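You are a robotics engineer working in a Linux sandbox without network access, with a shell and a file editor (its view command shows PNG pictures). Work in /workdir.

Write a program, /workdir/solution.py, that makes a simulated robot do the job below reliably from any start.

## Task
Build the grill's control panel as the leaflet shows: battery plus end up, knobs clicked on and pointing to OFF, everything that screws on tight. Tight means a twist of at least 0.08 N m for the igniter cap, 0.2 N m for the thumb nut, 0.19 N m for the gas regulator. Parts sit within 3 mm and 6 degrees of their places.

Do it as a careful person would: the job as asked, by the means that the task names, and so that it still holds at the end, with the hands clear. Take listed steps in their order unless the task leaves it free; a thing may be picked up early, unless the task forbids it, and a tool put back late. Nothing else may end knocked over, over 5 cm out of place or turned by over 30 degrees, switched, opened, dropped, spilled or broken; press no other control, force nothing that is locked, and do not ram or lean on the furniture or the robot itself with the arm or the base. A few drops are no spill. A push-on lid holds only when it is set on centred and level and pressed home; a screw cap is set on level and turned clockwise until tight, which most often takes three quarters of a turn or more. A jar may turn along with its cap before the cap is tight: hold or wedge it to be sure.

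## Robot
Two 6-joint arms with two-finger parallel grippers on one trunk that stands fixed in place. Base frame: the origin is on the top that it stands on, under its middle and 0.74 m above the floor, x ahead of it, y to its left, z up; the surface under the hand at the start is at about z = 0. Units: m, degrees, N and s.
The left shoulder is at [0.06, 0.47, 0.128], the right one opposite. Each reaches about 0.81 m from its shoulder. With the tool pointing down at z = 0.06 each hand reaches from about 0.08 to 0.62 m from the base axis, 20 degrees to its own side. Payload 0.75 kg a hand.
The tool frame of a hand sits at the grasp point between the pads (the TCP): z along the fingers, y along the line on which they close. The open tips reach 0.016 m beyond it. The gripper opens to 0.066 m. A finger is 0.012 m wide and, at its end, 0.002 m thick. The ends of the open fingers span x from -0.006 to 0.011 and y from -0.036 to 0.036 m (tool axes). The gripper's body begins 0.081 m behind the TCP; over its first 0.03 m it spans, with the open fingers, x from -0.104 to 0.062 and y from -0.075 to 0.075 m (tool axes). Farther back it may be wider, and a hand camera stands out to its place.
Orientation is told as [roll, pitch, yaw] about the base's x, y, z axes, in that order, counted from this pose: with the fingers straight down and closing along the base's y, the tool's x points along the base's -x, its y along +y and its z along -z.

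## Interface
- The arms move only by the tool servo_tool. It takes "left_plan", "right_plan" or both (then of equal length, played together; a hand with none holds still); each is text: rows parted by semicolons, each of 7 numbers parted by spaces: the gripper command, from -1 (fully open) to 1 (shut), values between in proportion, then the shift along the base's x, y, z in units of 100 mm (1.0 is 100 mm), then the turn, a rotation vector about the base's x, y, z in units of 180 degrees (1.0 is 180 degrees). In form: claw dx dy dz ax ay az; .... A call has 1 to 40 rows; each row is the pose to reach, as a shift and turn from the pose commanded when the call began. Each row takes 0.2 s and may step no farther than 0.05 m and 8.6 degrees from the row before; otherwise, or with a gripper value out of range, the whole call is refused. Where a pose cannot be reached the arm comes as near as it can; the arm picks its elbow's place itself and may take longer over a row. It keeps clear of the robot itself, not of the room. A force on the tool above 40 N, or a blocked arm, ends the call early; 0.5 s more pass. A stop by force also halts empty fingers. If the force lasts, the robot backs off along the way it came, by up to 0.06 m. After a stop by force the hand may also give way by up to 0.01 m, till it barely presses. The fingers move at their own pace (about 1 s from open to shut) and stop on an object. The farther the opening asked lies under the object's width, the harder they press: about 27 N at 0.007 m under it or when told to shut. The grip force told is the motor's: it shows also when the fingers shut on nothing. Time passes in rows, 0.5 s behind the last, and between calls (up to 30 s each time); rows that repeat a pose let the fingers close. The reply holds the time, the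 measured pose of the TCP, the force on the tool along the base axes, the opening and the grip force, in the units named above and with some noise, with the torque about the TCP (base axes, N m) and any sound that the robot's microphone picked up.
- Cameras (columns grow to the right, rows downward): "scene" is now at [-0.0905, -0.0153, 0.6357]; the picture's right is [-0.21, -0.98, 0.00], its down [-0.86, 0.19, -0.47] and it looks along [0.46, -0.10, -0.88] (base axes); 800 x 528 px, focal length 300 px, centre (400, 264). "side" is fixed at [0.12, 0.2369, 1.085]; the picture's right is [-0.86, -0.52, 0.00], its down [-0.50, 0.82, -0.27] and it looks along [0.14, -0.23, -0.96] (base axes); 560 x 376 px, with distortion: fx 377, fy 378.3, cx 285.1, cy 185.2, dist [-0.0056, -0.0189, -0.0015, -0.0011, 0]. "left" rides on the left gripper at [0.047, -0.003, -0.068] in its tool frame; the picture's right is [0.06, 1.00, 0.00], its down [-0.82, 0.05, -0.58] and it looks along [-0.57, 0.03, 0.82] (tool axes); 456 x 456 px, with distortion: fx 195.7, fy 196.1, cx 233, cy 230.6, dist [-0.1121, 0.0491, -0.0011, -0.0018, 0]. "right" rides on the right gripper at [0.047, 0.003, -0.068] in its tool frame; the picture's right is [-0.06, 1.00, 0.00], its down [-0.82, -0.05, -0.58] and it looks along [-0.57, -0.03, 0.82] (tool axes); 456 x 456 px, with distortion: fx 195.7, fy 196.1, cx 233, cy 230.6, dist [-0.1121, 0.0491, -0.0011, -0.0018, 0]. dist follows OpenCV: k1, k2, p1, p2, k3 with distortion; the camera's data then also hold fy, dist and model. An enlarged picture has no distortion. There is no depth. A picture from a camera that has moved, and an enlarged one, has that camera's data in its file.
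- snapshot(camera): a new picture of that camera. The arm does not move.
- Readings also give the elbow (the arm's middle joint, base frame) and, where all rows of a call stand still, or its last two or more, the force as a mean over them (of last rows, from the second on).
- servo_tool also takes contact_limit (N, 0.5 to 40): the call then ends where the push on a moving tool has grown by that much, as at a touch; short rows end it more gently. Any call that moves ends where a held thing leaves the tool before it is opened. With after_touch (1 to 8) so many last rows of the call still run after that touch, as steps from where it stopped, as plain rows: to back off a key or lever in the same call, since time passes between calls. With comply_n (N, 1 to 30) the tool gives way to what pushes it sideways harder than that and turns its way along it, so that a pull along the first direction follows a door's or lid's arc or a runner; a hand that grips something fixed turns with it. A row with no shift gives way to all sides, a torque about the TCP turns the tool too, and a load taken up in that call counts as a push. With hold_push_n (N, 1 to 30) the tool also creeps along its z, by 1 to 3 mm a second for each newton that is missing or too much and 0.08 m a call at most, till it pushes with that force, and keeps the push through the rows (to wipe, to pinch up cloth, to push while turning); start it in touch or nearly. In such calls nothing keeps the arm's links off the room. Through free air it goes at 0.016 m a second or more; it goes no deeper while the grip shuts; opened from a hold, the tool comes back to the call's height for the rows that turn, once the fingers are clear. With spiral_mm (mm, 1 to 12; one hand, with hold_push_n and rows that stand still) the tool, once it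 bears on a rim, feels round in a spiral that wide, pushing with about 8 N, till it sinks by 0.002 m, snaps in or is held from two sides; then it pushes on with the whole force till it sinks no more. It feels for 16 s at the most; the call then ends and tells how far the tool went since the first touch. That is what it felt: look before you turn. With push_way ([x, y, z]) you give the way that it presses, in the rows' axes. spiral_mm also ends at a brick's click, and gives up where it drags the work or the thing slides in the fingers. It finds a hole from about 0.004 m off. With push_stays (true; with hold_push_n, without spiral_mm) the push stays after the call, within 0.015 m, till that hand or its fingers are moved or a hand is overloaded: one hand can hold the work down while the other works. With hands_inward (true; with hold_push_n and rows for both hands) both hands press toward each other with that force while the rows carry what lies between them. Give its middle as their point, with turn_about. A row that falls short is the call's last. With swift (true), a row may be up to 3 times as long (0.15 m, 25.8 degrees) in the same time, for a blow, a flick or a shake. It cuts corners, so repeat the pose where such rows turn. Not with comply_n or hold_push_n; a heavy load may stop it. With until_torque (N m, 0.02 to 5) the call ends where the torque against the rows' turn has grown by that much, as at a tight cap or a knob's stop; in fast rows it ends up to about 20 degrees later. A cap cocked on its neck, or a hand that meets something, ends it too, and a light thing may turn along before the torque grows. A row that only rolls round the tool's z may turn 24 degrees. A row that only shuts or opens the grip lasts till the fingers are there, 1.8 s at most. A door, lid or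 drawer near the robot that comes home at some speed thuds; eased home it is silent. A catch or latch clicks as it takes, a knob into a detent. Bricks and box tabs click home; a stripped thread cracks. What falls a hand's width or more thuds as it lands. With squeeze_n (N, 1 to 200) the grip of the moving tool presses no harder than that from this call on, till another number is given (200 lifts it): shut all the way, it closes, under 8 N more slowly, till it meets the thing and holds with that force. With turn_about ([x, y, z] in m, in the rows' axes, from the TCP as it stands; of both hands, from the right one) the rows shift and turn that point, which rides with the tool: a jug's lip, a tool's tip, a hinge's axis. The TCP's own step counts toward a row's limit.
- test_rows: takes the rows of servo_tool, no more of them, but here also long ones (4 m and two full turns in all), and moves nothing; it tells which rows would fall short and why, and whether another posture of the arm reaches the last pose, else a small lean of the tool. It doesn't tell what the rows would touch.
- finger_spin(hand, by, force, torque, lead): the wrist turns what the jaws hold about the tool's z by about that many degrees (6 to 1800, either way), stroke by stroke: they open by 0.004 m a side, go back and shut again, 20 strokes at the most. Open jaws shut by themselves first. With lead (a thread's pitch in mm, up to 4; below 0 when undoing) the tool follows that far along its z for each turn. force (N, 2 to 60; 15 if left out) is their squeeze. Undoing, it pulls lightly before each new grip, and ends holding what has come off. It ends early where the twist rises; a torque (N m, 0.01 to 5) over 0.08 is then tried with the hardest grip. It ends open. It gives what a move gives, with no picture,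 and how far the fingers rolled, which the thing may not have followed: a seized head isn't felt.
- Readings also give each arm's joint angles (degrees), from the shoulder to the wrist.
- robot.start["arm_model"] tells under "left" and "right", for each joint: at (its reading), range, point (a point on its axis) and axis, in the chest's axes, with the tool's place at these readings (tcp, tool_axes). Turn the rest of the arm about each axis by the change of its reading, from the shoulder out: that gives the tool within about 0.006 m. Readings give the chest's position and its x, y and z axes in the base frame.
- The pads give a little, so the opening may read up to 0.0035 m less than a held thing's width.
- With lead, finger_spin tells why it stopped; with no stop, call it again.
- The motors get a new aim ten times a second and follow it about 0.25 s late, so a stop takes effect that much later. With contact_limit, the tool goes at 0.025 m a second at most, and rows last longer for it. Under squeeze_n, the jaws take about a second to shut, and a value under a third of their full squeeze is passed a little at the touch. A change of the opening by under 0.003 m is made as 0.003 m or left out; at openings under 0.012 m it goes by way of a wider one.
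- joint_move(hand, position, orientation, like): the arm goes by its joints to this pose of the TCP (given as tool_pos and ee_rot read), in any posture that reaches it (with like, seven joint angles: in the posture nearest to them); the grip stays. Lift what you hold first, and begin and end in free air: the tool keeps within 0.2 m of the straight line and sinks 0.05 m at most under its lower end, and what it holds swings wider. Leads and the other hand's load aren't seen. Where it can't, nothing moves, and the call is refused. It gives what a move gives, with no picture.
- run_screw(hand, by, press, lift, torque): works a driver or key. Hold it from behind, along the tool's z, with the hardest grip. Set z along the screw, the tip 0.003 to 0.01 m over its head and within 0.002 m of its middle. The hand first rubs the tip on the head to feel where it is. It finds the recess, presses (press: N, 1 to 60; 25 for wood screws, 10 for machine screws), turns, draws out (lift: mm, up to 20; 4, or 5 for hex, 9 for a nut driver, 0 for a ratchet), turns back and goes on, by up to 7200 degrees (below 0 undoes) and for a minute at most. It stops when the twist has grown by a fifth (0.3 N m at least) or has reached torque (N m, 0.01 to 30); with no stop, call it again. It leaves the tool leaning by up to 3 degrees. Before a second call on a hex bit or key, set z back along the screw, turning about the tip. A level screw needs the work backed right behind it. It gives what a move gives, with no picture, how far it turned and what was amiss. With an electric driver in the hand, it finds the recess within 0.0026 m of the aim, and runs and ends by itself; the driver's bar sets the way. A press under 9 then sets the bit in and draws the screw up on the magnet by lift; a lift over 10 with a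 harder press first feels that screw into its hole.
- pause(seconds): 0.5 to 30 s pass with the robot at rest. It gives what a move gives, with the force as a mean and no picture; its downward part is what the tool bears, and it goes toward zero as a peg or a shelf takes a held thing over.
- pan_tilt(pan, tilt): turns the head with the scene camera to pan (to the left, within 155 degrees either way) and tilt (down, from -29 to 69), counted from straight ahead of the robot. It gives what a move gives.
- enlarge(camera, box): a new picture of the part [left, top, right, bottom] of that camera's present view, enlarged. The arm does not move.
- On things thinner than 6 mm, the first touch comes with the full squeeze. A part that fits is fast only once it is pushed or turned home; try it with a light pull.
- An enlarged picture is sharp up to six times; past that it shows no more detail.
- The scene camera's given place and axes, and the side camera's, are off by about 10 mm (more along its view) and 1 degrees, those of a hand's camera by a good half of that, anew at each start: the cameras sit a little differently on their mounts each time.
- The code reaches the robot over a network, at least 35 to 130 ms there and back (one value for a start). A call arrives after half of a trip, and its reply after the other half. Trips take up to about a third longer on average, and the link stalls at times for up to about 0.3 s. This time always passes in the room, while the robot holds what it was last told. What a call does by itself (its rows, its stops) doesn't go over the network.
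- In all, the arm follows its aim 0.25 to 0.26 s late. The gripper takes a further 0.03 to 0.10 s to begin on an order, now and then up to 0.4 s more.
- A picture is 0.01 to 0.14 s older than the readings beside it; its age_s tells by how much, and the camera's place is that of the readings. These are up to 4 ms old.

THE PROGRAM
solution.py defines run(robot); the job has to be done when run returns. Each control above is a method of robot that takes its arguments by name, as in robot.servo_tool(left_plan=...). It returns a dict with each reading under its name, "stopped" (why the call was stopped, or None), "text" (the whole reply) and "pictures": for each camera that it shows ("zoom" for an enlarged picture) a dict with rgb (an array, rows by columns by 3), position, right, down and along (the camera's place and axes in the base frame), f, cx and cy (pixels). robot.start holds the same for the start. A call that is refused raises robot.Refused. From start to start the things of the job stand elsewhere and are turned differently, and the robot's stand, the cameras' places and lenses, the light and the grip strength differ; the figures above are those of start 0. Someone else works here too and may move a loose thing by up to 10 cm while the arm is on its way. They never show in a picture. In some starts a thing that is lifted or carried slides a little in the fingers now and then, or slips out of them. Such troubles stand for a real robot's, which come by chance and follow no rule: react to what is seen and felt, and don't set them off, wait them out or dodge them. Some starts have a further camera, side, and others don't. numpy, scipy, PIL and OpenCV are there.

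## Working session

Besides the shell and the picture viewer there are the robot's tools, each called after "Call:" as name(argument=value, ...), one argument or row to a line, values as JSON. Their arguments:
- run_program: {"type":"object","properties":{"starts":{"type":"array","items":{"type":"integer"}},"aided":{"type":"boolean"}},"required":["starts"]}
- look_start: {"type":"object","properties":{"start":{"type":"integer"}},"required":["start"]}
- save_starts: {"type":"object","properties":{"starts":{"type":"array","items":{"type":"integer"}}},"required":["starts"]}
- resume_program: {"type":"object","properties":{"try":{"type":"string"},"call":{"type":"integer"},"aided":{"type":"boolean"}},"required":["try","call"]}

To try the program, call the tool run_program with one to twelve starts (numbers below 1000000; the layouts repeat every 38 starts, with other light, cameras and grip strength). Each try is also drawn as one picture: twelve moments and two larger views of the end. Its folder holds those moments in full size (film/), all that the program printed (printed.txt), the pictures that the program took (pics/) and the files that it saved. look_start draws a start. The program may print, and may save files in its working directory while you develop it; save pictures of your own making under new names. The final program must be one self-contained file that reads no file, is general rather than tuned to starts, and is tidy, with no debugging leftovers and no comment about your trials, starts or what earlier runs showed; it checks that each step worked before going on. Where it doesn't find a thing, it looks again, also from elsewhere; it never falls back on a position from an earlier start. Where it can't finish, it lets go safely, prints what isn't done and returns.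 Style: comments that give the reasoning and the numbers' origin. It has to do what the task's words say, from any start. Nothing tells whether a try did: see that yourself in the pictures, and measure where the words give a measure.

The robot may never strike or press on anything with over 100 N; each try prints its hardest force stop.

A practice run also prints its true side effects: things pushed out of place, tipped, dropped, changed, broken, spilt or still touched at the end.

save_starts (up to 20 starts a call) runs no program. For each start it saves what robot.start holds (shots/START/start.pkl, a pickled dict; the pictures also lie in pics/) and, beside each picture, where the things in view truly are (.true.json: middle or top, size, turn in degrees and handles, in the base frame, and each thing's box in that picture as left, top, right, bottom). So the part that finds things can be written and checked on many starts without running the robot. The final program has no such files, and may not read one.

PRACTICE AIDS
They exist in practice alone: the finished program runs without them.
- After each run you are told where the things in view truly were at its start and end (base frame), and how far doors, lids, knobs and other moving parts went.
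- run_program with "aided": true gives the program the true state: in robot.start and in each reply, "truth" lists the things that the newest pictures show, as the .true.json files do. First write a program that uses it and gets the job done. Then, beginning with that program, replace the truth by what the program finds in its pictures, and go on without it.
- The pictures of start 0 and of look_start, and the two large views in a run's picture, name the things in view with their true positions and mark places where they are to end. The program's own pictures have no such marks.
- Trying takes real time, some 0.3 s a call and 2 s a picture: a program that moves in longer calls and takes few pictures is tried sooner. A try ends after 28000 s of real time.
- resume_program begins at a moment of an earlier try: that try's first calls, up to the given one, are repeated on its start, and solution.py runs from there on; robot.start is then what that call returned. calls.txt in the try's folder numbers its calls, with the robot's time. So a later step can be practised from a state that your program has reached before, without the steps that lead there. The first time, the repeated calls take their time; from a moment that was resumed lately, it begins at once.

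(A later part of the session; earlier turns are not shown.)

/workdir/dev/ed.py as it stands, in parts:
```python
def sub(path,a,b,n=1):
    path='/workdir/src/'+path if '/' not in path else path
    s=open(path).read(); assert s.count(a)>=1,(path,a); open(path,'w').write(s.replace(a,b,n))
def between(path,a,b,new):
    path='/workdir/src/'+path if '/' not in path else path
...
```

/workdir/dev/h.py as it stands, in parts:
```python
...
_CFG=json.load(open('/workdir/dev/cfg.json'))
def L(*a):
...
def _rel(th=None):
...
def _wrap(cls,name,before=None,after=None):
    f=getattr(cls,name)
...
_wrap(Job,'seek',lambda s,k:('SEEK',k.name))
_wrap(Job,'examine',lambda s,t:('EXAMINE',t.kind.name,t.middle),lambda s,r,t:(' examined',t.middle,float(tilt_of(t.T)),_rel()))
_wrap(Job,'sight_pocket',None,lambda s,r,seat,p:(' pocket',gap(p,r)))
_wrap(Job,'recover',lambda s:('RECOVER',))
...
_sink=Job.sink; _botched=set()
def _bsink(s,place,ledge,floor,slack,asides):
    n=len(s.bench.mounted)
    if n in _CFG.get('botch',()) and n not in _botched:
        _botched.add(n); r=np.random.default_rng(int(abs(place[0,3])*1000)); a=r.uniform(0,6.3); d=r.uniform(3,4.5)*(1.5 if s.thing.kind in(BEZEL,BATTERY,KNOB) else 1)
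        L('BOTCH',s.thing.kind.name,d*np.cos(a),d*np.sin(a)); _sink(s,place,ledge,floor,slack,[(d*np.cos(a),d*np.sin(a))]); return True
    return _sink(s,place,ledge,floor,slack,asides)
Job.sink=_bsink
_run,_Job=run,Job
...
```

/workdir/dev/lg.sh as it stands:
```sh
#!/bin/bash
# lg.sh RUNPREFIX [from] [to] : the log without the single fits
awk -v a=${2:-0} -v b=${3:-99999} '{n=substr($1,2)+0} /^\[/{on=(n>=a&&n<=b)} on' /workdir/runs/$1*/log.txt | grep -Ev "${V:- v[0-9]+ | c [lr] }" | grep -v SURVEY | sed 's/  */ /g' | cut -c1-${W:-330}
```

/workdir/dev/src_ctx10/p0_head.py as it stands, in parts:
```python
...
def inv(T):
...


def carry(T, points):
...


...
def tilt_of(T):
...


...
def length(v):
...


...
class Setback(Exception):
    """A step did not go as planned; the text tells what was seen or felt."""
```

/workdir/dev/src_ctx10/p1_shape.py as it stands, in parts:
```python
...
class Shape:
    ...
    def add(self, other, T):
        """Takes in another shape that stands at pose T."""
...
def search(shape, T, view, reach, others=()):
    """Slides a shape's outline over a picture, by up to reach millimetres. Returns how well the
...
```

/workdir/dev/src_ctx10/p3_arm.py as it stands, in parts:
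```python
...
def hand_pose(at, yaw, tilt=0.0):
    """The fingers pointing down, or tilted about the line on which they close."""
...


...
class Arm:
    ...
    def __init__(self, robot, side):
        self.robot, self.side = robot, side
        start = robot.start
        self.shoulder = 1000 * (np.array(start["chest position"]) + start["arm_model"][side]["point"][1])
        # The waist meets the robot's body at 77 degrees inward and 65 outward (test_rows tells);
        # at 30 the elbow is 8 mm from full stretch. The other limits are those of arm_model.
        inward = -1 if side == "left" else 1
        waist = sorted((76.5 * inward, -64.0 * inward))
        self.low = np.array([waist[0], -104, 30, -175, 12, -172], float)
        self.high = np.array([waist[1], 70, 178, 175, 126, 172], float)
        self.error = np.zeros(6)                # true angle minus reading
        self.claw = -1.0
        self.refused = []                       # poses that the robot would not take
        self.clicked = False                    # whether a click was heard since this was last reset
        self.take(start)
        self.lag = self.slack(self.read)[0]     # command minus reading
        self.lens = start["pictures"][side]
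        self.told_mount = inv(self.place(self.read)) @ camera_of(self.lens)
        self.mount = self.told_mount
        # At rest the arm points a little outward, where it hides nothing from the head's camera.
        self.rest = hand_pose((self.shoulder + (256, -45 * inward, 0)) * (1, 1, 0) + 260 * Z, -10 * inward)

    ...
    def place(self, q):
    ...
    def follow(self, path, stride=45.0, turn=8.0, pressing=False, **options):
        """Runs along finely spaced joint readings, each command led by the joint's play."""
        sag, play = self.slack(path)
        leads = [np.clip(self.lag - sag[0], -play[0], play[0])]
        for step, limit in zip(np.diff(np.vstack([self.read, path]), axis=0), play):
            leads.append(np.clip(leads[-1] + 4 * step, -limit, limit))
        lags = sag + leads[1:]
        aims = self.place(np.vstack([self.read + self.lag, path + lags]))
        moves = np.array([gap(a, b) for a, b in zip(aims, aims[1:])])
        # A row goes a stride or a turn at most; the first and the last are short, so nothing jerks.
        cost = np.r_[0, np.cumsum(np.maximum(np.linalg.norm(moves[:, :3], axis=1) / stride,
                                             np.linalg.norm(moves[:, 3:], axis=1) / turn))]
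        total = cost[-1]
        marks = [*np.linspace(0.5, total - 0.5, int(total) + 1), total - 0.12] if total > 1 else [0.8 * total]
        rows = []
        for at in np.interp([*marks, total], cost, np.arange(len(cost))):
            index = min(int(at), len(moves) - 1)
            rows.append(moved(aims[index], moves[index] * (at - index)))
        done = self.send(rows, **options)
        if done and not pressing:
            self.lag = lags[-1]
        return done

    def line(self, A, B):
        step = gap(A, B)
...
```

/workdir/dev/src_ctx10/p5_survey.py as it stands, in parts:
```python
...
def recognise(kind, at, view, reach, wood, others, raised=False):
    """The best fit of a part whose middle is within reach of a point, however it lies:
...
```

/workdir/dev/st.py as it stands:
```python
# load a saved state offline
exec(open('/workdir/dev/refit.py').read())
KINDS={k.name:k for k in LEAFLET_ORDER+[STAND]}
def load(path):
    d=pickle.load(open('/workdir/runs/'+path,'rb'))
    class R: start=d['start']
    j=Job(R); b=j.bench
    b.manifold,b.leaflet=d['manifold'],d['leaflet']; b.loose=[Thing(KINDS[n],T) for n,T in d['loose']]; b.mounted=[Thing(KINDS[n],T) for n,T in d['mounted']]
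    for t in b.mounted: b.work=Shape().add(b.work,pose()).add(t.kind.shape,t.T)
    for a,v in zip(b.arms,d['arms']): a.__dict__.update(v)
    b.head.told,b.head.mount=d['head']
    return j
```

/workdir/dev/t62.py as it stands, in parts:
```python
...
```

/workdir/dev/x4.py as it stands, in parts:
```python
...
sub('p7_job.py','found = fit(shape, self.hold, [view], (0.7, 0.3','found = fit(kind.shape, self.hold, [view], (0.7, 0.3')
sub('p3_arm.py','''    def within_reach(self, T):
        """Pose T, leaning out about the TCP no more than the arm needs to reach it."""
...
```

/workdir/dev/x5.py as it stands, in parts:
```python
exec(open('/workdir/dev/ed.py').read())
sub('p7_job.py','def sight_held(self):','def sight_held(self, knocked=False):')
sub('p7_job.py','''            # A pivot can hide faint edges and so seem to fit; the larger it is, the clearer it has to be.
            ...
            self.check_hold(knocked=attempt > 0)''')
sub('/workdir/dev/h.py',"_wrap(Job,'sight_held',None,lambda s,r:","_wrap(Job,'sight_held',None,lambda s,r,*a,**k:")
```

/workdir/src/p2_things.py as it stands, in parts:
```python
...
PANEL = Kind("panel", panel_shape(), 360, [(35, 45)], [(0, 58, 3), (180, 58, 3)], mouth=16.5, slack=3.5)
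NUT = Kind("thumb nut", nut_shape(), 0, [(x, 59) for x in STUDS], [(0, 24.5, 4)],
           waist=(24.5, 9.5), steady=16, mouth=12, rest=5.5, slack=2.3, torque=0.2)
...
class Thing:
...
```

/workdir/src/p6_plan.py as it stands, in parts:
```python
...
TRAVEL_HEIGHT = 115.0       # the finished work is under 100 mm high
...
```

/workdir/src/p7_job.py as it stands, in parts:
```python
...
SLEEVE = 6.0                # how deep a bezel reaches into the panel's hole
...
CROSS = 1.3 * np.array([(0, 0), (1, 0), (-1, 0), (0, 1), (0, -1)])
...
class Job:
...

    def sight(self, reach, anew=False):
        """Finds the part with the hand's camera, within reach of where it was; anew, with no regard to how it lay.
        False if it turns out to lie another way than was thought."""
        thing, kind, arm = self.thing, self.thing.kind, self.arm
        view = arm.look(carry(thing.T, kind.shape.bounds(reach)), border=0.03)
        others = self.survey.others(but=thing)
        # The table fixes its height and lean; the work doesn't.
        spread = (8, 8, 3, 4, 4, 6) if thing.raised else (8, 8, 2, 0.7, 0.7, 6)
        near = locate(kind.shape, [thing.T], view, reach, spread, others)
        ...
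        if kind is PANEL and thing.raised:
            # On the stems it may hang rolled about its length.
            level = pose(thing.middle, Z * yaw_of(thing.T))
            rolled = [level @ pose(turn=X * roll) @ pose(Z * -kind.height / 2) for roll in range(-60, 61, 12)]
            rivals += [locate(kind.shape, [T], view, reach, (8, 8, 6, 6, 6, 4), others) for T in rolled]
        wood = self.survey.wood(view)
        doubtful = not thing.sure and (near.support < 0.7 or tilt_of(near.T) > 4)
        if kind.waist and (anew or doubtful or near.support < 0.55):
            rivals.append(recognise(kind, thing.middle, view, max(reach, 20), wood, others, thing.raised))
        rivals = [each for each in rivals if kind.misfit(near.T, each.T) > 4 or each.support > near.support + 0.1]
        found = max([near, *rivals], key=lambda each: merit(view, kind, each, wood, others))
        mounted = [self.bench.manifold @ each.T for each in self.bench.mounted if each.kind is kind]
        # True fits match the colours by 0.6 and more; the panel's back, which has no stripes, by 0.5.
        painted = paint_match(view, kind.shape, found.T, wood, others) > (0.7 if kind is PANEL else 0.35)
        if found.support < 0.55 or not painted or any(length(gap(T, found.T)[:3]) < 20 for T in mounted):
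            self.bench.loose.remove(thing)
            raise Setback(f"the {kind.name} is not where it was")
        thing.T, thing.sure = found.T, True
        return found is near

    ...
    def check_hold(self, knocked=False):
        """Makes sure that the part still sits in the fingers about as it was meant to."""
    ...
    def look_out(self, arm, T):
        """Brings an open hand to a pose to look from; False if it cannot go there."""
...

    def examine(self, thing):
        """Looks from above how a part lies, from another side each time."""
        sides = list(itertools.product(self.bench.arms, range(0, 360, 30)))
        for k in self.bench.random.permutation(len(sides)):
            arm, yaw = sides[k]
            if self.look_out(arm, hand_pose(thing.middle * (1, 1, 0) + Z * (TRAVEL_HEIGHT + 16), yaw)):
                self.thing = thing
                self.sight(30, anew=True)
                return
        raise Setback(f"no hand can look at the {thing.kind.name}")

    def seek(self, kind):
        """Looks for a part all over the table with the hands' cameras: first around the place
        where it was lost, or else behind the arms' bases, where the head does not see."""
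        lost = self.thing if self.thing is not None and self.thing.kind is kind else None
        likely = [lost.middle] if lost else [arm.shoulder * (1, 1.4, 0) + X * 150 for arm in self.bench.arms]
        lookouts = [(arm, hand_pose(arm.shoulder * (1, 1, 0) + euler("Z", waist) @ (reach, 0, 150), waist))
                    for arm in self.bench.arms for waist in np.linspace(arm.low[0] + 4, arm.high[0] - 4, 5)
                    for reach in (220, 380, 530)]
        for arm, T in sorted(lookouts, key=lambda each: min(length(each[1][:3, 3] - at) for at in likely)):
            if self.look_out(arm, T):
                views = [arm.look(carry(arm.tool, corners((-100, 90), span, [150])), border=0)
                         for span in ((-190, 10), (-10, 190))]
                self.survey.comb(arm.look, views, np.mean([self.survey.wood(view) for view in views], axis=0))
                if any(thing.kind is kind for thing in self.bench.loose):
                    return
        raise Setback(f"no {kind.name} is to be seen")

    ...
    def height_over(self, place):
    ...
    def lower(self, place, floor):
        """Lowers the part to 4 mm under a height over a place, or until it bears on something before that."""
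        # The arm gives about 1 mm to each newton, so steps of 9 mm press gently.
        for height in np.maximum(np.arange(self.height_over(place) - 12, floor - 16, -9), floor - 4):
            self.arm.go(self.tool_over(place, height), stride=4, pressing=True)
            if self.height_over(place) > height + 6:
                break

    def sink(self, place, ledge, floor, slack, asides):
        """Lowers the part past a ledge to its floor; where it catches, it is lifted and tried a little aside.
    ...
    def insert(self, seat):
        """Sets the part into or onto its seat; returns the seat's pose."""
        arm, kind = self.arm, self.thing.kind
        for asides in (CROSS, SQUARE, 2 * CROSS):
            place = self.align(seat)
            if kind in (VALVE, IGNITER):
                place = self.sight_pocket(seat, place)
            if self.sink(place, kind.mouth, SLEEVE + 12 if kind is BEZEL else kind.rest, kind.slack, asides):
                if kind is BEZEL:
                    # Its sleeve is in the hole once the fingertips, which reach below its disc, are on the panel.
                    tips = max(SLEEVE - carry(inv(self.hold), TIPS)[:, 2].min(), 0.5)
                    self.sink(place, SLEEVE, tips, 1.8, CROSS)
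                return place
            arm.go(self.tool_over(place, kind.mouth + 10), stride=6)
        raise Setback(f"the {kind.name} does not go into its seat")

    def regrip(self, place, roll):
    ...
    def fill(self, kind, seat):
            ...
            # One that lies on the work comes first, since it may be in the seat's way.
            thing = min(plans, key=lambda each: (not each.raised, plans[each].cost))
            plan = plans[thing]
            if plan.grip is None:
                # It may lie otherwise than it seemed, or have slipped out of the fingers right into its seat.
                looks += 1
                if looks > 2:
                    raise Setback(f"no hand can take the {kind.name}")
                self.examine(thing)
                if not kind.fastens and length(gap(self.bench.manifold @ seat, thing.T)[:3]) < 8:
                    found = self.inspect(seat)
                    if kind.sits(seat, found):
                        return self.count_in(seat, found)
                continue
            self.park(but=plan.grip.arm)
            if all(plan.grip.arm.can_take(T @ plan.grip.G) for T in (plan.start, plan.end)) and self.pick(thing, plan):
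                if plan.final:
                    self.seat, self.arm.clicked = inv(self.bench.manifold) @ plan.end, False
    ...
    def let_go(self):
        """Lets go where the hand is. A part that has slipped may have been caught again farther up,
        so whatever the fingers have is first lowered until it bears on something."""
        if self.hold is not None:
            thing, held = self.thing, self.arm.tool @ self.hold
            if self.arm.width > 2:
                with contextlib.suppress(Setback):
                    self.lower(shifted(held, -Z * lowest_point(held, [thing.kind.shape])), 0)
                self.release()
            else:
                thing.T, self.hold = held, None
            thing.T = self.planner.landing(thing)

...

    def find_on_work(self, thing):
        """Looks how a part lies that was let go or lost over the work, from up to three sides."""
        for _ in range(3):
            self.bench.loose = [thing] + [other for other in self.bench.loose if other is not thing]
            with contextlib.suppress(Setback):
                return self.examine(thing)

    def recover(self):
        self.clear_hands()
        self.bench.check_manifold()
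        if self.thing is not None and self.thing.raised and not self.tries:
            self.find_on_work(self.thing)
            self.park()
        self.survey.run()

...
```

```bash
cd /workdir && for s in 4 85 86; do echo == $s; W=170 V=' c [lr] |riddles|held True|inspect sup|sight_work sup|sight_held sup|RECOVER' dev/lg.sh 045_start$s | awk '/BOTCH thumb/{on=1} on' | head -40; done
```

```text
== 4
[344] BOTCH thumb nut 4.45 0.03
[347] hover [-0.2 0.5 1.1 -0.1 -0.1 -0.2] el 117.46 TRUE [-114. 3. 83.] foot 75 yaw 135 tilt 0
[349] lowered -2.21 [ 3.7 1.6 3.3 -0.1 -0.4 0.4] F [ 1.5 1.7 13.4] TRUE [-115. 7. 74.] foot 59 yaw 135 tilt 50
[349] SUNK thumb nut True
[350] roll True 167.44 z 80.51 w 21.4 tq 0.12 TRUE [-107. -6. 77.] foot 63 yaw -96 tilt 39
[356] SETBACK the thumb nut has come off its thread TRUE [-75. -21. 71.] foot 56 yaw 29 tilt 90
[361] v163 check_manifold sup 0.92 2629 moved [ 0.8 0.7 -0.1 0. 0. 0. ]
[398] REFASTEN
[402] SETBACK the thumb nut does not show in its seat TRUE [-75. -21. 71.] foot 56 yaw 29 tilt 90
[404] v176 check_manifold sup 0.91 2629 moved [ 0.7 0.6 0.1 -0. 0. 0. ]
[404] EXAMINE thumb nut [294.3 243.8 68.7]
[408] v177 sight sup 0.36 158 moved [-10.7 24.8 -0.5 0.5 0.1 -0. ]
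[408] v178 sight sup 0.41 228 moved [-13.2 25.9 0.1 2.1 -2.5 -0. ]
[408] examined [303.2 268. 62.5] 66.29 TRUE [-75. -21. 71.] foot 56 yaw 29 tilt 90
[448] PICK thumb nut left final False cost 117.44 w 24.5 [303.2 261.2 59.5] tilt 66.29 q [-15.9 -5.2 137.8 -53. 49.3 110.9]
[451] v179 sight sup 0.23 151 moved [-5.2 18.6 1.8 1. -0.9 4.7]
[451] v180 sight sup 0.18 223 moved [-6. 14.7 -1.7 0.5 -0.9 4.7]
[451] replan [297.7 291.4 63. ] tilt 35.71 TRUE [-75. -21. 71.] foot 56 yaw 29 tilt 90
[453] PICK thumb nut left final False cost 89.84 w 24.5 [297.7 291.4 63. ] tilt 35.71 q [ -46.2 4.3 115.8 13.1 73.3 -140.4]
[456] v181 sight sup 0.35 103 moved [-9.6 5.8 -2.9 0.6 -0.4 -0.5]
[456] v182 sight sup 0.3 175 moved [-0.2 3.4 0.9 0.2 0.7 1.2]
[456] replan [301.5 268.7 71.6] tilt 76.72 TRUE [-75. -21. 71.] foot 56 yaw 29 tilt 90
[458] PICK thumb nut left final False cost 123.91 w 24.5 [301.5 268.7 71.6] tilt 76.72 q [-27.8 23.2 95.6 -16.7 96.7 -23.6]
[461] v183 sight sup 0.42 150 moved [ 10.3 -19.9 0.1 -0. 4.9 0.6]
[461] v184 sight sup 0.54 181 moved [ 14.2 -19.6 0.2 -0.1 9. 1. ]
[461] replan [306. 276.2 73.7] tilt 85.67 TRUE [-75. -21. 71.] foot 56 yaw 29 tilt 90
[463] PICK thumb nut left final False cost 133.91 w 24.5 [306. 276.2 73.7] tilt 85.67 q [ -54. 18.9 101.5 22.5 92.1 -148.4]
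[466] v185 sight sup 0.33 155 moved [-11.4 -6.4 0.6 -0.4 0. 0.4]
[466] v186 sight sup 0.36 227 moved [-5.4 5. -1. 0.3 0. 1.1]
[466] replan [295. 276.6 75.5] tilt 138.59 TRUE [-75. -21. 71.] foot 56 yaw 29 tilt 90
[468] PICK thumb nut left final False cost 199.95 w 24.5 [295. 276.6 75.5] tilt 138.59 q [ -50.6 9.2 111.3 16. 78.4 -144.4]
[471] v187 sight sup 0.29 209 moved [ -5. -15.1 1. 4. -0.1 -0.1]
[471] v188 sight sup 0.65 187 moved [ -4.8 -14.7 2.7 -7.7 -0.6 1.5]
[471] SETBACK the thumb nut is not where it was TRUE [-75. -21. 71.] foot 56 yaw 29 tilt 90
[473] v189 check_manifold sup 0.91 2629 moved [ 0.7 0.7 -0.1 0. 0. 0. ]
[473] EXAMINE thumb nut [294.9 271.7 70. ]
[477] v190 sight sup 0.39 229 moved [10. 26.7 0.2 1.6 1.9 -4. ]
[477] v191 sight sup 0.45 162 moved [11.3 28.5 -1.1 -6.1 0.4 -0.2]
[477] SETBACK the thumb nut is not where it was TRUE [-75. -21. 71.] foot 56 yaw 29 tilt 90
[477] EXAMINE thumb nut [294.9 271.7 70. ]
== 85
[358] BOTCH thumb nut 2.34 -2.83
[363] hover [ 0.2 0.1 0.3 0.2 0. -0.3] el 95.35 TRUE [-109.9 3.9 82. ] foot 75 yaw -46 tilt 0
[364] lowered 4.78 [ 0.8 -0.5 10.3 -0.4 -0.3 0.1] F [-1.7 1.8 17.5] TRUE [-108.9 4.9 78. ] foot 69 yaw -47 tilt 4
[365] SUNK thumb nut False
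[366] roll True 167.08 z 89.07 w 23.7 tq 0.07 TRUE [-103. -1.2 79. ] foot 70 yaw 58 tilt 3
[371] SETBACK the thumb nut has come off its thread TRUE [-146.9 8.6 28. ] foot 20 yaw 65 tilt 180
[378] v177 check_manifold sup 0.91 2597 moved [ 0.8 0.2 -0.1 0.1 -0.1 0. ]
[410] REFASTEN
[414] SETBACK the thumb nut does not show in its seat TRUE [-146.9 8.6 28. ] foot 20 yaw 65 tilt 180
[418] v190 check_manifold sup 0.92 2598 moved [ 0.6 0.1 -0. 0. -0.1 -0. ]
[418] EXAMINE thumb nut [355.6 177.7 68. ]
[422] v191 sight sup 0.35 155 moved [11. 23.3 -0.9 -0.1 3.6 -0. ]
[422] v192 sight sup 0.48 212 moved [13.2 21.1 -0.7 -0.8 4.4 -0. ]
[422] SETBACK the thumb nut is not where it was TRUE [-146.9 8.6 28. ] foot 20 yaw 65 tilt 180
[422] EXAMINE thumb nut [355.6 177.7 68. ]
[426] v193 sight sup 0.53 148 moved [12.5 30.2 2.4 -3.3 3.4 0. ]
[426] v194 sight sup 0.5 220 moved [12.6 31.1 -1.1 5.9 3.2 -0. ]
[426] examined [364.6 202.6 61.7] 85.62 TRUE [-146.9 8.6 28. ] foot 20 yaw 65 tilt 180
[460] PICK thumb nut left final False cost 165.53 w 24.5 [364.5 209.9 61.1] tilt 85.62 q [ -49.8 40. 68.3 17.5 108.3 -135.2]
[463] v195 sight sup 0.26 144 moved [-3.5 43.4 0. 0.3 -0. -0.1]
[463] v196 sight sup 0.17 101 moved [ -2.1 -21. -0.9 -1.2 -0. -1.1]
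[463] replan [356.8 216.3 68.4] tilt 142.56 TRUE [-146.9 8.6 28. ] foot 20 yaw 65 tilt 180
[465] PICK thumb nut left final False cost 203.59 w 24.5 [356.8 216.3 68.4] tilt 142.56 q [ -49. 24.6 89.2 15.3 85.2 -143.6]
[468] v197 sight sup 0.32 186 moved [ 7.1 -23.3 -0.4 1. 0.2 -0.3]
[468] v198 sight sup 0.58 187 moved [ -4.8 -17.2 6.1 -11.2 0.3 -0.6]
[468] replan [353. 210.6 84.2] tilt 130.64 TRUE [-146.9 8.6 28. ] foot 20 yaw 65 tilt 180
[470] PICK thumb nut left final False cost 193.47 w 24.5 [353. 210.6 84.2] tilt 130.64 q [-49.7 23. 87.9 13.5 85.5 37.5]
[473] v199 sight sup 0.42 229 moved [ 2.8 6.9 -2.9 -2.5 0.4 -1. ]
[473] v200 sight sup 0.45 158 moved [ 3.2 5.6 1.8 5. -1.3 3.9]
[473] replan [355.6 212.3 74. ] tilt 82.13 TRUE [-146.9 8.6 28. ] foot 20 yaw 65 tilt 180
[475] PICK thumb nut left final False cost 129.85 w 24.5 [355.6 212.3 74. ] tilt 82.13 q [-52.3 30.7 79.7 19.3 96.6 34.6]
[478] v201 sight sup 0.71 187 moved [ 0.8 -2. 2.9 8.1 0.1 -0.2]
[478] v202 sight sup 0.52 218 moved [ 9.7 -2.1 2.7 7.8 0. -0.3]
[481] v203 sight sup 0.32 182 moved [ 1.7 -1.4 3.2 0.4 0. -0.2]
[481] v204 sight sup 0.48 217 moved [-4.2 -2.6 1.2 7.6 0.1 0.2]
[481] replan [379.8 204.9 86.1] tilt 101.8 TRUE [-146.9 8.6 28. ] foot 20 yaw 65 tilt 180
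[483] PICK thumb nut left final False cost 152.08 w 24.5 [379.8 204.9 86.1] tilt 101.8 q [-62.6 5.9 129.8 78.4 47.4 57.8]
[486] v205 sight sup 0.44 108 moved [ 5. 17.4 -3.7 0. -6.1 0.1]
[486] v206 sight sup 0.36 117 moved [-0.3 17.2 -2.4 0. -5.8 0.1]
[486] replan [384.6 227.8 83.2] tilt 107.92 TRUE [-146.9 8.6 28. ] foot 20 yaw 65 tilt 180
== 86
[392] BOTCH thumb nut 2.4 -2.27
[395] hover [ 0. -0.1 -0.1 -0. 0.3 0.2] el 106.48 TRUE [-110. 2. 82.] foot 74 yaw 2 tilt 0
[396] lowered 4.77 [ 1.1 -0. 10.3 -0.4 -0.6 0. ] F [-1.2 1.1 17.5] TRUE [-110. 3. 78.] foot 69 yaw 1 tilt 5
[397] SUNK thumb nut False
[398] roll True 167.25 z 90.13 w 23.2 tq 0.06 TRUE [-104. -1. 79.] foot 70 yaw 108 tilt 4
[404] SETBACK the thumb nut has come off its thread TRUE [215. 235. 13.] foot -4 yaw 28 tilt 90
[409] v164 check_manifold sup 0.9 2588 moved [ 1.3 0.2 -0.1 0.1 0. 0.1]
[446] REFASTEN
[450] SETBACK the thumb nut does not show in its seat TRUE [362. 64. 8.] foot 0 yaw -35 tilt 0
[452] v177 check_manifold sup 0.9 2589 moved [2.1 0.3 0. 0.1 0. 0. ]
[452] EXAMINE thumb nut [352.2 242.8 68.5]
[456] v178 sight sup 0.33 156 moved [-9.5 26.1 0.2 0.4 1.9 0.1]
[456] v179 sight sup 0.43 230 moved [-15.5 24.4 -0.6 -0.8 -1. -0. ]
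[456] examined [367. 262.6 77.3] 103.55 TRUE [362. 64. 8.] foot 0 yaw -35 tilt 0
[499] PICK thumb nut left final False cost 176.63 w 24.5 [367.1 269.7 79. ] tilt 103.55 q [ -50. 31.3 85.1 29.5 102.2 -143.6]
[502] v180 sight sup 0.35 142 moved [-13.4 -7.8 -3.3 -3.5 -0.3 2. ]
[502] v181 sight sup 0.23 229 moved [ 5.9 -6.5 -2.5 0.9 0.2 -1.8]
[502] replan [354. 252.1 84.9] tilt 141.03 TRUE [362. 64. 8.] foot 0 yaw -35 tilt 0
[504] PICK thumb nut left final False cost 206.4 w 24.5 [354. 252.1 84.9] tilt 141.03 q [-47.6 20.8 93.4 17.8 86.6 38. ]
[507] v182 sight sup 0.1 216 moved [15.2 0.5 1.7 -0.9 1.7 -3.1]
[507] v183 sight sup 0.22 158 moved [ 8.9 13.7 -0.3 -2. -3. 5.2]
[507] replan [361.2 272.2 85.6] tilt 94.66 TRUE [362. 64. 8.] foot 0 yaw -35 tilt 0
[509] PICK thumb nut left final False cost 154.59 w 24.5 [361.2 272.2 85.6] tilt 94.66 q [ -50.3 29.7 86.2 29.3 102.8 -143.7]
[512] v184 sight sup 0.32 157 moved [ -5.6 -10.6 -0.9 -0.8 -0. 0.1]
[512] v185 sight sup 0.28 228 moved [-6.8 -7.3 -0.3 1.2 0.1 -2.5]
[512] replan [382.8 271.8 83.3] tilt 92.75 TRUE [296. 278. 13.] foot -5 yaw 28 tilt 90
[514] PICK thumb nut left final False cost 143.52 w 24.5 [382.8 271.8 83.3] tilt 92.75 q [ -51.3 -4.7 138. 73.9 37. -109.8]
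[517] v186 sight sup 0.24 157 moved [-23.4 3.2 -3.4 0. -5.3 0.9]
[517] v187 sight sup 0.49 228 moved [ 53.5 -14.4 0.5 -0. -1.4 -1.1]
[517] replan [408.5 262.5 75.5] tilt 37.43 TRUE [296. 278. 13.] foot -5 yaw 28 tilt 90
[519] PICK thumb nut left final False cost 95.32 w 24.5 [408.5 262.5 75.5] tilt 37.43 q [-29.5 27.3 79. -2.1 91.6 -6.7]
[522] v188 sight sup 0.03 133 moved [24. 11.8 -0. -0.1 0.1 0.3]
[522] v189 sight sup 0.06 219 moved [28.2 7.6 -0.1 -0.7 1.3 2. ]
[522] replan [404.9 277.9 99.5] tilt 87.25 TRUE [296. 278. 13.] foot -5 yaw 28 tilt 90
[524] PICK thumb nut left final False cost 135.59 w 24.5 [404.9 277.9 99.5] tilt 87.25 q [-45.2 -5.6 131.9 56.1 35.1 92.4]
[527] v190 sight sup 0.74 188 moved [-8.5 9.3 4.2 0. -5.2 -0.1]
[527] v191 sight sup 0.29 179 moved [-10.3 -21.4 0.2 -0. -4.3 -0.4]
[530] v192 sight sup 0.62 186 moved [-8.6 2.4 -0.6 0. -6.4 -0.1]
[530] v193 sight sup 0.07 218 moved [ 0.9 7. 0.1 0. -12. -0.2]
[538] SETBACK the fingers did not close on the thumb nut as expected TRUE [296. 278. 13.] foot -5 yaw 28 tilt 90
```

```bash
cd /workdir && cat > dev/t65.py <<'E'
exec(open('/workdir/dev/t62.py').read().split("if __name__")[0])
for run in sorted(glob.glob('/workdir/runs/04[0-5]*')):
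    run=run.split('/')[-1]
    if not os.path.exists(f'/workdir/runs/{run}/log.txt'): continue
    out=[]
    for l in open(f'/workdir/runs/{run}/log.txt'):
        m=re.search(r' v(\d+) sight sup (\S+) \d+ moved \[(.*)\]',l)
        if m:
            d=pickle.load(open(f'/workdir/runs/{run}/views/{m[1]}.pkl','rb')); k=KINDS[d['kind']]
            if Thing(k,d['guess']).raised and k not in (NUT,PANEL): out.append(f"{k.name[:3]}{m[1]}:{d['sup']:.2f}/{length(np.array(m[3].split(),float)[:3]):.0f}")
    if out: print(run,*out)
E
python3 dev/t65.py
```

```text
041_start16 bez150:0.99/0 bez151:0.50/6 bez152:0.93/0 bez153:0.48/6
041_start18 ign61:0.87/1 ign62:0.88/1
044_start78 val26:0.38/11 val27:0.87/1 val28:0.79/1 val77:0.73/5 val78:0.60/0 val130:0.39/8 val131:0.81/1 val132:0.95/1
044_start82 val72:0.89/1 val73:0.87/1 ign122:0.44/5 ign123:0.85/1 ign124:0.80/1
044_start84 val27:0.70/2 val28:0.47/1 val29:0.83/0 val30:0.80/2 val114:0.40/8 val115:0.80/3 val116:0.69/1
```

```bash
cd /workdir && cat > /tmp/e3.py <<'E'
import sys; sys.path.insert(0,'/workdir/dev')
from ed import sub,between
f='p3_arm.py'
sub(f,'''        self.refused = []  ''','''        self.pace = 1.0                         # the share of its full speed that it goes at
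        self.refused = []  ''')
sub(f,'''        # A row goes a stride or a turn at most;''','''        # Near full stretch the effort of lifting reads as a large force: with the panel, rows of 14 mm pass 40 N.
        stride = np.minimum(stride, self.pace * np.clip(1.6 * (path[:, 2] - 38), 6, 45))
        # A row goes a stride or a turn at most;''')
sub(f,'''        if done and not pressing:
            self.lag = lags[-1]
''','''        if done and not pressing:
            self.lag = lags[-1]
        if "force" in str(self.reply["stopped"]):
            self.pace = max(self.pace / 2, 0.4)
''')
f='p7_job.py'
sub(f,'''            if self.height_over(place) > height + 6:
                break''','''            if self.height_over(place) > height + 6 and self.arm.reply[self.arm.side + "_ft_force"][2] > 3:
                break''')
sub(f,'''[thing.kind.shape])), 0)
''','''[thing.kind.shape])), -12)
''')
sub(f,'''    def sight(self, reach, anew=False):''','''    def sight(self, reach, anew=False, least=0.55):''')
sub(f,'''        if found.support < 0.55 or not painted''','''        if found.support < least or not painted''')
sub(f,'''            rivals.append(recognise(kind, thing.middle, view, max(reach, 20), wood, others, thing.raised))''',
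'''            around = reach if thing.raised else max(reach, 20)
            rivals.append(recognise(kind, thing.middle, view, around, wood, others, thing.raised))''')
between(f,'''    def examine(self, thing):''','''    def seek(''','''    def look_at(self, thing):
        """Brings a hand over a part, from another side each time."""
        sides = list(itertools.product(self.bench.arms, range(0, 360, 30)))
        for k in self.bench.random.permutation(len(sides)):
            arm, yaw = sides[k]
            if self.look_out(arm, hand_pose(thing.middle * (1, 1, 0) + Z * (TRAVEL_HEIGHT + 16), yaw)):
                self.thing = thing
                return
        raise Setback(f"no hand can look at the {thing.kind.name}")

    def find_on_work(self, thing):
        """Looks how a part lies that was let go or lost over the work. From one side the work's
        own edges can pass for it, so it has to show clearly and the same from a second."""
        lost, others = thing.T, [other for other in self.bench.loose if other is not thing]
        for reach in (20, 35, 50):
            self.bench.loose = others + [thing]
            with contextlib.suppress(Setback):
                self.look_at(thing)
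                self.sight(reach, anew=True)
                self.look_at(thing)
                if self.sight(8, least=0.7):
                    return
            thing.T, self.bench.loose = lost, others

''')
between(f,'''    def find_on_work(self, thing):
        """Looks how a part lies that was let go or lost over the work, from up''','''    def recover(''','')
sub(f,'''                self.examine(thing)
''','''                self.look_at(thing)
                self.sight(30, anew=True)
''')
sub(f,'''                    self.sink(place, SLEEVE, tips, 1.8, CROSS)
''','''                    self.sink(place, SLEEVE, tips, 1.8, CROSS)
                if kind.torque:
                    # It also comes down if it tips over on the end of the thread.
                    self.check_hold(knocked=True)
''')
h='/workdir/dev/h.py'
between(h,"_wrap(Job,'examine'","_wrap(Job,'sight_pocket'","""_wrap(Job,'look_at',lambda s,t:('LOOKAT',t.kind.name,t.middle,float(tilt_of(t.T))))
_wrap(Job,'find_on_work',None,lambda s,r,t:(' on work',t in s.bench.loose,carry(inv(s.bench.manifold),t.middle),float(tilt_of(t.T)),_rel()))
""")
sub(h,'''    return _sink(s,place,ledge,floor,slack,asides)
''','''    if n in _CFG.get('bias',()) and n not in _botched:
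        _botched.add(n); r=np.random.default_rng(int(abs(place[0,3])*1000)); a=r.uniform(0,6.3); d=r.uniform(1.5,2.8)
        L('BIAS',s.thing.kind.name,d*np.cos(a),d*np.sin(a)); place[:2,3]+=(d*np.cos(a),d*np.sin(a))
    return _sink(s,place,ledge,floor,slack,asides)
''')
E
python3 /tmp/e3.py && python3 dev/build.py dev/h.py && grep -n "examine" src/*.py dev/h.py; echo '{"botch":[7,8,10,11,13],"bias":[4,5,6,9,12,14,15]}' > dev/cfg.json
```

```text
2269 lines
```

Call:
run_program(
  starts=[88,80,85,86,87,89],
  aided=true,
)

```text
start 88: the program ran to its end; ended at 2779 s after 1924 calls; force stops 2, the hardest at 58 N; side effects: none; picture: runs/048_start88/film.png
truly, at the start (base frame, m): gas manifold middle [0.326, 0.026, 0.036], turned -84.0 degrees; gas valve middle [0.145, 0.324, 0.031], turned -53.0 degrees; knob bezel middle [0.243, 0.486, 0.007], turned -30.0 degrees; gas valve middle [0.042, 0.148, 0.031], turned -57.0 degrees; knob bezel middle [0.271, 0.279, 0.007], turned -61.0 degrees; gas valve middle [0.324, 0.437, 0.031], turned -2.0 degrees; knob bezel middle [0.211, -0.124, 0.007], turned -12.0 degrees; spark igniter middle [0.53, 0.091, 0.026], turned -156.0 degrees; igniter battery middle [0.353, -0.378, 0.025], turned -40.0 degrees; front panel middle [0.459, 0.014, 0.007], turned -92.0 degrees; burner knob middle [0.13, 0.052, 0.013], turned -159.0 degrees; burner knob middle [0.463, -0.244, 0.013], turned 113.0 degrees; burner knob middle [0.205, -0.286, 0.013], turned 130.0 degrees; thumb nut middle [0.147, -0.318, 0.008], turned 2.0 degrees; thumb nut middle [0.276, -0.385, 0.008], turned 38.0 degrees; igniter cap middle [0.208, -0.211, 0.015], turned -169.0 degrees
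truly, at the end (base frame, m): gas manifold middle [0.318, 0.04, 0.036], turned -87.0 degrees; gas valve middle [0.325, 0.035, 0.051], turned -86.0 degrees; knob bezel middle [0.318, 0.036, 0.06], turned -27.0 degrees; gas valve middle [0.329, -0.027, 0.051], turned -86.0 degrees; knob bezel middle [0.315, 0.099, 0.06], turned 18.0 degrees; gas valve middle [0.322, 0.098, 0.051], turned -87.0 degrees; knob bezel middle [0.322, -0.026, 0.06], turned 6.0 degrees; spark igniter middle [0.325, -0.092, 0.046], turned 94.0 degrees; igniter battery middle [0.353, -0.378, 0.025], turned -40.0 degrees; front panel middle [0.319, 0.006, 0.052], turned -87.0 degrees; burner knob middle [0.296, 0.063, 0.073], turned 77.0 degrees; burner knob middle [0.315, 0.098, 0.081], turned -87.0 degrees; burner knob middle [0.318, 0.035, 0.081], turned -87.0 degrees; thumb nut middle [0.328, -0.139, 0.066], turned -110.0 degrees; thumb nut middle [0.311, 0.15, 0.066], turned -4.0 degrees; igniter cap middle [0.208, -0.211, 0.015], turned -169.0 degrees
Trying again, because the panel has turned in the fingers.
Trying again, because the thumb nut has turned in the fingers.
Trying again, because the knob does not sit in its place.
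Trying again, because the knob does not show in its seat.
Trying again, because the knob does not sit in its place.
Trying again, because the knob has come off.
Trying again, because no hand can take the knob.
Trying again, because the knob is not where it was.
Trying again, because no hand can take the knob.
Trying again, because the knob is not where it was.
Trying again, because the left arm fell short: stopped in row 5 (left hand): the force on the tool passed its limit at 58 N (the readings are from after the stop); the commanded pose is now the measured one.
Trying again, because the knob is not where it was.
Trying again, because the knob is not where it was.
Given up, because the knob is not where it was.
Not done: knob, battery, igniter cap, regulator.
mounted 12 cpu 767 wall 2623

start 80: the program ran to its end; ended at 1977 s after 1424 calls; force stops 2, the hardest at 40 N; side effects: none; picture: runs/048_start80/film.png
truly, at the start (base frame, m): gas manifold middle [0.292, 0.135, 0.036], turned -90.0 degrees; gas valve middle [0.491, 0.391, 0.031], turned 4.0 degrees; knob bezel middle [0.178, 0.236, 0.007], turned 101.0 degrees; gas valve middle [0.278, 0.497, 0.031], turned -79.0 degrees; knob bezel middle [0.161, 0.142, 0.007], turned 154.0 degrees; gas valve middle [0.43, 0.568, 0.031], turned 7.0 degrees; knob bezel middle [0.015, 0.158, 0.007], turned 92.0 degrees; spark igniter middle [0.244, 0.411, 0.026], turned -46.0 degrees; igniter battery middle [0.171, -0.008, 0.025], turned -39.0 degrees; front panel middle [0.452, 0.188, 0.007], turned -85.0 degrees; burner knob middle [0.389, -0.195, 0.013], turned -119.0 degrees; burner knob middle [0.109, 0.021, 0.013], turned 152.0 degrees; burner knob middle [0.145, -0.188, 0.013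], turned -4.0 degrees; thumb nut middle [0.159, 0.292, 0.008], turned -73.0 degrees; thumb nut middle [0.075, -0.222, 0.008], turned -159.0 degrees; igniter cap middle [0.172, -0.055, 0.015], turned -10.0 degrees
truly, at the end (base frame, m): gas manifold middle [0.291, 0.134, 0.036], turned -91.0 degrees; gas valve middle [0.296, 0.067, 0.051], turned -91.0 degrees; knob bezel middle [0.294, 0.19, 0.06], turned 70.0 degrees; gas valve middle [0.298, 0.129, 0.051], turned -91.0 degrees; knob bezel middle [0.292, 0.128, 0.06], turned 151.0 degrees; gas valve middle [0.299, 0.19, 0.051], turned -91.0 degrees; knob bezel middle [0.29, 0.065, 0.06], turned 75.0 degrees; spark igniter middle [0.289, 0.0, 0.046], turned 89.0 degrees; igniter battery middle [0.171, -0.008, 0.025], turned -39.0 degrees; front panel middle [0.291, 0.098, 0.052], turned -91.0 degrees; burner knob middle [0.314, 0.225, 0.074], turned -5.0 degrees; burner knob middle [0.291, 0.129, 0.081], turned -91.0 degrees; burner knob middle [0.292, 0.19, 0.081], turned -90.0 degrees; thumb nut middle [0.293, 0.244, 0.066], turned 33.0 degrees; thumb nut middle [0.287, -0.046, 0.066], turned 77.0 degrees; igniter cap middle [0.172, -0.055, 0.015], turned -10.0 degrees
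Trying again, because the bezel has turned in the fingers.
Trying again, because the knob does not sit in its place.
Trying again, because the knob has come off.
Trying again, because the knob does not sit in its place.
Trying again, because the knob has come off.
Trying again, because the knob is not where it was.
Trying again, because the knob is not where it was.
Trying again, because the knob is not where it was.
Trying again, because the knob is not where it was.
Trying again, because the knob is not where it was.
Trying again, because the knob is not where it was.
Trying again, because the knob is not where it was.
Given up, because the knob is not where it was.
Not done: knob, battery, igniter cap, regulator.
mounted 12 cpu 443 wall 1911

start 85: the program ran to its end; ended at 2053 s after 1434 calls; force stops 2, the hardest at 40 N; side effects: none; picture: runs/048_start85/film.png
truly, at the start (base frame, m): gas manifold middle [0.355, 0.067, 0.036], turned -89.0 degrees; gas valve middle [0.44, 0.397, 0.031], turned -3.0 degrees; knob bezel middle [0.184, 0.357, 0.007], turned -65.0 degrees; gas valve middle [0.24, 0.298, 0.031], turned 82.0 degrees; knob bezel middle [0.204, -0.121, 0.007], turned -173.0 degrees; gas valve middle [0.305, 0.487, 0.031], turned 34.0 degrees; knob bezel middle [0.221, 0.155, 0.007], turned -122.0 degrees; spark igniter middle [0.401, 0.307, 0.026], turned 116.0 degrees; igniter battery middle [0.53, 0.008, 0.025], turned -179.0 degrees; front panel middle [0.477, 0.027, 0.007], turned -90.0 degrees; burner knob middle [0.326, -0.317, 0.013], turned 6.0 degrees; burner knob middle [0.217, -0.051, 0.013], turned -95.0 degrees; burner knob middle [0.132, -0.305, 0.013], turned 13.0 degrees; thumb nut middle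 [0.241, -0.195, 0.008], turned 35.0 degrees; thumb nut middle [0.394, -0.472, 0.008], turned -166.0 degrees; igniter cap middle [0.326, -0.171, 0.015], turned 67.0 degrees
truly, at the end (base frame, m): gas manifold middle [0.353, 0.066, 0.036], turned -90.0 degrees; gas valve middle [0.361, 0.123, 0.051], turned -90.0 degrees; knob bezel middle [0.353, 0.123, 0.06], turned -14.0 degrees; gas valve middle [0.361, 0.0, 0.051], turned -90.0 degrees; knob bezel middle [0.353, 0.0, 0.06], turned 76.0 degrees; gas valve middle [0.361, 0.062, 0.051], turned -90.0 degrees; knob bezel middle [0.354, 0.061, 0.06], turned -153.0 degrees; spark igniter middle [0.355, -0.067, 0.046], turned -90.0 degrees; igniter battery middle [0.53, 0.008, 0.025], turned -179.0 degrees; front panel middle [0.353, 0.031, 0.052], turned -90.0 degrees; burner knob middle [0.354, 0.123, 0.081], turned -89.0 degrees; burner knob middle [0.378, 0.091, 0.072], turned 92.0 degrees; burner knob middle [0.354, 0.062, 0.081], turned -91.0 degrees; thumb nut middle [0.355, -0.114, 0.066], turned -5.0 degrees; thumb nut middle [0.353, 0.176, 0.066], turned -117.0 degrees; igniter cap middle [0.326, -0.171, 0.015], turned 67.0 degrees
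Trying again, because the thumb nut has turned in the fingers.
Trying again, because the knob does not sit in its place.
Trying again, because the knob has come off.
Trying again, because the knob does not sit in its place.
Trying again, because the knob has come off.
Trying again, because the knob is not where it was.
Trying again, because the knob is not where it was.
Trying again, because the knob is not where it was.
Trying again, because the knob is not where it was.
Trying again, because the knob is not where it was.
Trying again, because the knob is not where it was.
Trying again, because the knob is not where it was.
Given up, because the knob is not where it was.
Not done: knob, battery, igniter cap, regulator.
mounted 12 cpu 435 wall 2004

start 86: the program ran to its end; ended at 1976 s after 1528 calls; force stops 1, the hardest at 40 N; side effects: none; picture: runs/048_start86/film.png
truly, at the start (base frame, m): gas manifold middle [0.351, 0.133, 0.036], turned -90.0 degrees; gas valve middle [0.074, 0.149, 0.031], turned 175.0 degrees; knob bezel middle [0.48, 0.41, 0.007], turned 158.0 degrees; gas valve middle [0.254, 0.115, 0.031], turned -152.0 degrees; knob bezel middle [0.167, 0.15, 0.007], turned 18.0 degrees; gas valve middle [0.16, 0.585, 0.031], turned 168.0 degrees; knob bezel middle [0.236, -0.041, 0.007], turned -44.0 degrees; spark igniter middle [0.246, 0.329, 0.026], turned 160.0 degrees; igniter battery middle [0.473, -0.113, 0.025], turned 94.0 degrees; front panel middle [0.484, 0.156, 0.007], turned -92.0 degrees; burner knob middle [0.167, -0.094, 0.013], turned 100.0 degrees; burner knob middle [0.182, 0.057, 0.013], turned -123.0 degrees; burner knob middle [0.35, -0.221, 0.013], turned -16.0 degrees; thumb nut middle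 [0.194, 0.225, 0.008], turned -88.0 degrees; thumb nut middle [0.415, -0.229, 0.008], turned -125.0 degrees; igniter cap middle [0.269, -0.177, 0.015], turned 149.0 degrees
truly, at the end (base frame, m): gas manifold middle [0.348, 0.133, 0.036], turned -89.0 degrees; gas valve middle [0.356, 0.128, 0.051], turned -89.0 degrees; knob bezel middle [0.349, 0.19, 0.06], turned 55.0 degrees; gas valve middle [0.355, 0.19, 0.051], turned -89.0 degrees; knob bezel middle [0.35, 0.128, 0.06], turned -12.0 degrees; gas valve middle [0.357, 0.066, 0.051], turned -89.0 degrees; knob bezel middle [0.35, 0.065, 0.06], turned -74.0 degrees; spark igniter middle [0.35, 0.0, 0.046], turned -92.0 degrees; igniter battery middle [0.187, 0.006, 0.007], turned 90.0 degrees; front panel middle [0.35, 0.099, 0.052], turned -89.0 degrees; burner knob middle [0.349, 0.128, 0.081], turned -89.0 degrees; burner knob middle [0.35, 0.066, 0.081], turned 91.0 degrees; burner knob middle [0.348, 0.19, 0.081], turned -89.0 degrees; thumb nut middle [0.347, 0.243, 0.066], turned -111.0 degrees; thumb nut middle [0.351, -0.047, 0.066], turned -149.0 degrees; igniter cap middle [0.35, 0.0, 0.077], turned 11.0 degrees
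Trying again, because the bezel is not where it was.
Trying again, because the knob does not sit in its place.
Trying again, because the knob has come off.
Trying again, because the knob does not show in its seat.
Trying again, because the knob has come off.
Trying again, because the knob is not fast.
Trying again, because the knob is not fast.
Trying again, because the regulator has turned in the fingers.
Not right: the knob is not fast.
All parts are mounted.
mounted 16 cpu 267 wall 1705

start 87: the program ran to its end; ended at 3303 s after 2279 calls; force stops 0; side effects: none; picture: runs/048_start87/film.png
truly, at the start (base frame, m): gas manifold middle [0.326, 0.123, 0.036], turned -90.0 degrees; gas valve middle [0.409, 0.527, 0.031], turned 88.0 degrees; knob bezel middle [0.215, -0.097, 0.007], turned 149.0 degrees; gas valve middle [0.205, 0.337, 0.031], turned -159.0 degrees; knob bezel middle [0.126, 0.199, 0.007], turned 156.0 degrees; gas valve middle [0.197, 0.409, 0.031], turned -35.0 degrees; knob bezel middle [0.222, 0.22, 0.007], turned 164.0 degrees; spark igniter middle [0.251, 0.544, 0.026], turned 174.0 degrees; igniter battery middle [0.22, 0.062, 0.025], turned 2.0 degrees; front panel middle [0.455, 0.148, 0.007], turned -92.0 degrees; burner knob middle [0.492, -0.087, 0.013], turned -69.0 degrees; burner knob middle [0.426, -0.118, 0.013], turned -104.0 degrees; burner knob middle [0.254, -0.203, 0.013], turned -56.0 degrees; thumb nut middle [0.36, -0.226, 0.008], turned -44.0 degrees; thumb nut middle [0.147, -0.059, 0.008], turned 94.0 degrees; igniter cap middle [0.445, -0.31, 0.015], turned -143.0 degrees
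truly, at the end (base frame, m): gas manifold middle [0.319, 0.124, 0.036], turned -90.0 degrees; gas valve middle [0.326, 0.18, 0.051], turned -90.0 degrees; knob bezel middle [0.319, 0.056, 0.06], turned 101.0 degrees; gas valve middle [0.326, 0.119, 0.051], turned -90.0 degrees; knob bezel middle [0.318, 0.118, 0.06], turned 135.0 degrees; gas valve middle [0.327, 0.056, 0.051], turned -90.0 degrees; knob bezel middle [0.318, 0.18, 0.06], turned 150.0 degrees; spark igniter middle [0.32, -0.009, 0.046], turned -92.0 degrees; igniter battery middle [0.32, -0.008, 0.055], turned 148.0 degrees; front panel middle [0.318, 0.089, 0.052], turned -90.0 degrees; burner knob middle [0.32, 0.056, 0.081], turned -89.0 degrees; burner knob middle [0.319, 0.119, 0.081], turned -90.0 degrees; burner knob middle [0.319, 0.18, 0.081], turned -89.0 degrees; thumb nut middle [0.318, 0.234, 0.066], turned 82.0 degrees; thumb nut middle [0.32, -0.056, 0.066], turned -145.0 degrees; igniter cap middle [0.32, -0.009, 0.077], turned 173.0 degrees
Trying again, because the thumb nut has turned in the fingers.
Trying again, because the bezel has turned in the fingers.
Trying again, because the bezel has turned in the fingers.
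Trying again, because the knob does not sit in its place.
Trying again, because the knob has come off.
Trying again, because no hand can take the knob.
Trying again, because the knob is not where it was.
Trying again, because the battery does not sit in its place.
All parts are mounted.
mounted 16 cpu 504 wall 2785

start 89: the program ran to its end; ended at 2517 s after 1635 calls; force stops 1, the hardest at 40 N; side effects: none; picture: runs/048_start89/film.png
truly, at the start (base frame, m): gas manifold middle [0.321, -0.023, 0.036], turned -88.0 degrees; gas valve middle [0.201, 0.316, 0.031], turned -84.0 degrees; knob bezel middle [0.326, 0.243, 0.007], turned -62.0 degrees; gas valve middle [0.368, 0.36, 0.031], turned -55.0 degrees; knob bezel middle [0.186, -0.112, 0.007], turned -85.0 degrees; gas valve middle [0.211, -0.045, 0.031], turned 52.0 degrees; knob bezel middle [0.088, -0.017, 0.007], turned -11.0 degrees; spark igniter middle [0.438, 0.195, 0.026], turned 115.0 degrees; igniter battery middle [0.325, -0.417, 0.025], turned 47.0 degrees; front panel middle [0.502, -0.068, 0.007], turned -87.0 degrees; burner knob middle [0.501, -0.349, 0.013], turned -180.0 degrees; burner knob middle [0.27, -0.314, 0.013], turned -162.0 degrees; burner knob middle [0.451, -0.429, 0.013], turned -132.0 degrees; thumb nut middle [0.023, -0.194, 0.008], turned 53.0 degrees; thumb nut middle [0.366, -0.262, 0.008], turned 80.0 degrees; igniter cap middle [0.264, -0.544, 0.015], turned -47.0 degrees
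truly, at the end (base frame, m): gas manifold middle [0.319, -0.022, 0.036], turned -88.0 degrees; gas valve middle [0.327, -0.026, 0.051], turned -88.0 degrees; knob bezel middle [0.317, 0.035, 0.06], turned -117.0 degrees; gas valve middle [0.325, 0.036, 0.051], turned -88.0 degrees; knob bezel middle [0.32, -0.026, 0.06], turned -41.0 degrees; gas valve middle [0.328, -0.088, 0.051], turned -88.0 degrees; knob bezel middle [0.321, -0.088, 0.064], turned 9.0 degrees; spark igniter middle [0.323, -0.154, 0.046], turned 92.0 degrees; igniter battery middle [0.325, -0.417, 0.025], turned 47.0 degrees; front panel middle [0.32, -0.057, 0.052], turned -88.0 degrees; burner knob middle [0.335, 0.008, 0.076], turned 56.0 degrees; burner knob middle [0.32, -0.026, 0.081], turned -87.0 degrees; burner knob middle [0.319, 0.029, 0.089], turned -93.0 degrees; thumb nut middle [0.326, -0.202, 0.066], turned 5.0 degrees; thumb nut middle [0.315, 0.088, 0.066], turned -70.0 degrees; igniter cap middle [0.264, -0.544, 0.015], turned -47.0 degrees
Trying again, because the panel has turned in the fingers.
Trying again, because the bezel has turned in the fingers.
Trying again, because the bezel has turned in the fingers.
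Trying again, because the knob does not sit in its place.
Trying again, because the knob does not sit in its place.
Trying again, because the knob does not sit in its place.
Trying again, because the knob has come off.
Trying again, because the knob is not where it was.
Trying again, because the knob is not where it was.
Trying again, because the knob is not where it was.
Trying again, because the knob is not where it was.
Trying again, because the knob is not where it was.
Trying again, because the knob is not where it was.
Trying again, because the knob is not where it was.
Given up, because the knob is not where it was.
Not right: the knob does not sit in its place.
Not done: knob, battery, igniter cap, regulator.
mounted 12 cpu 472 wall 2212
```

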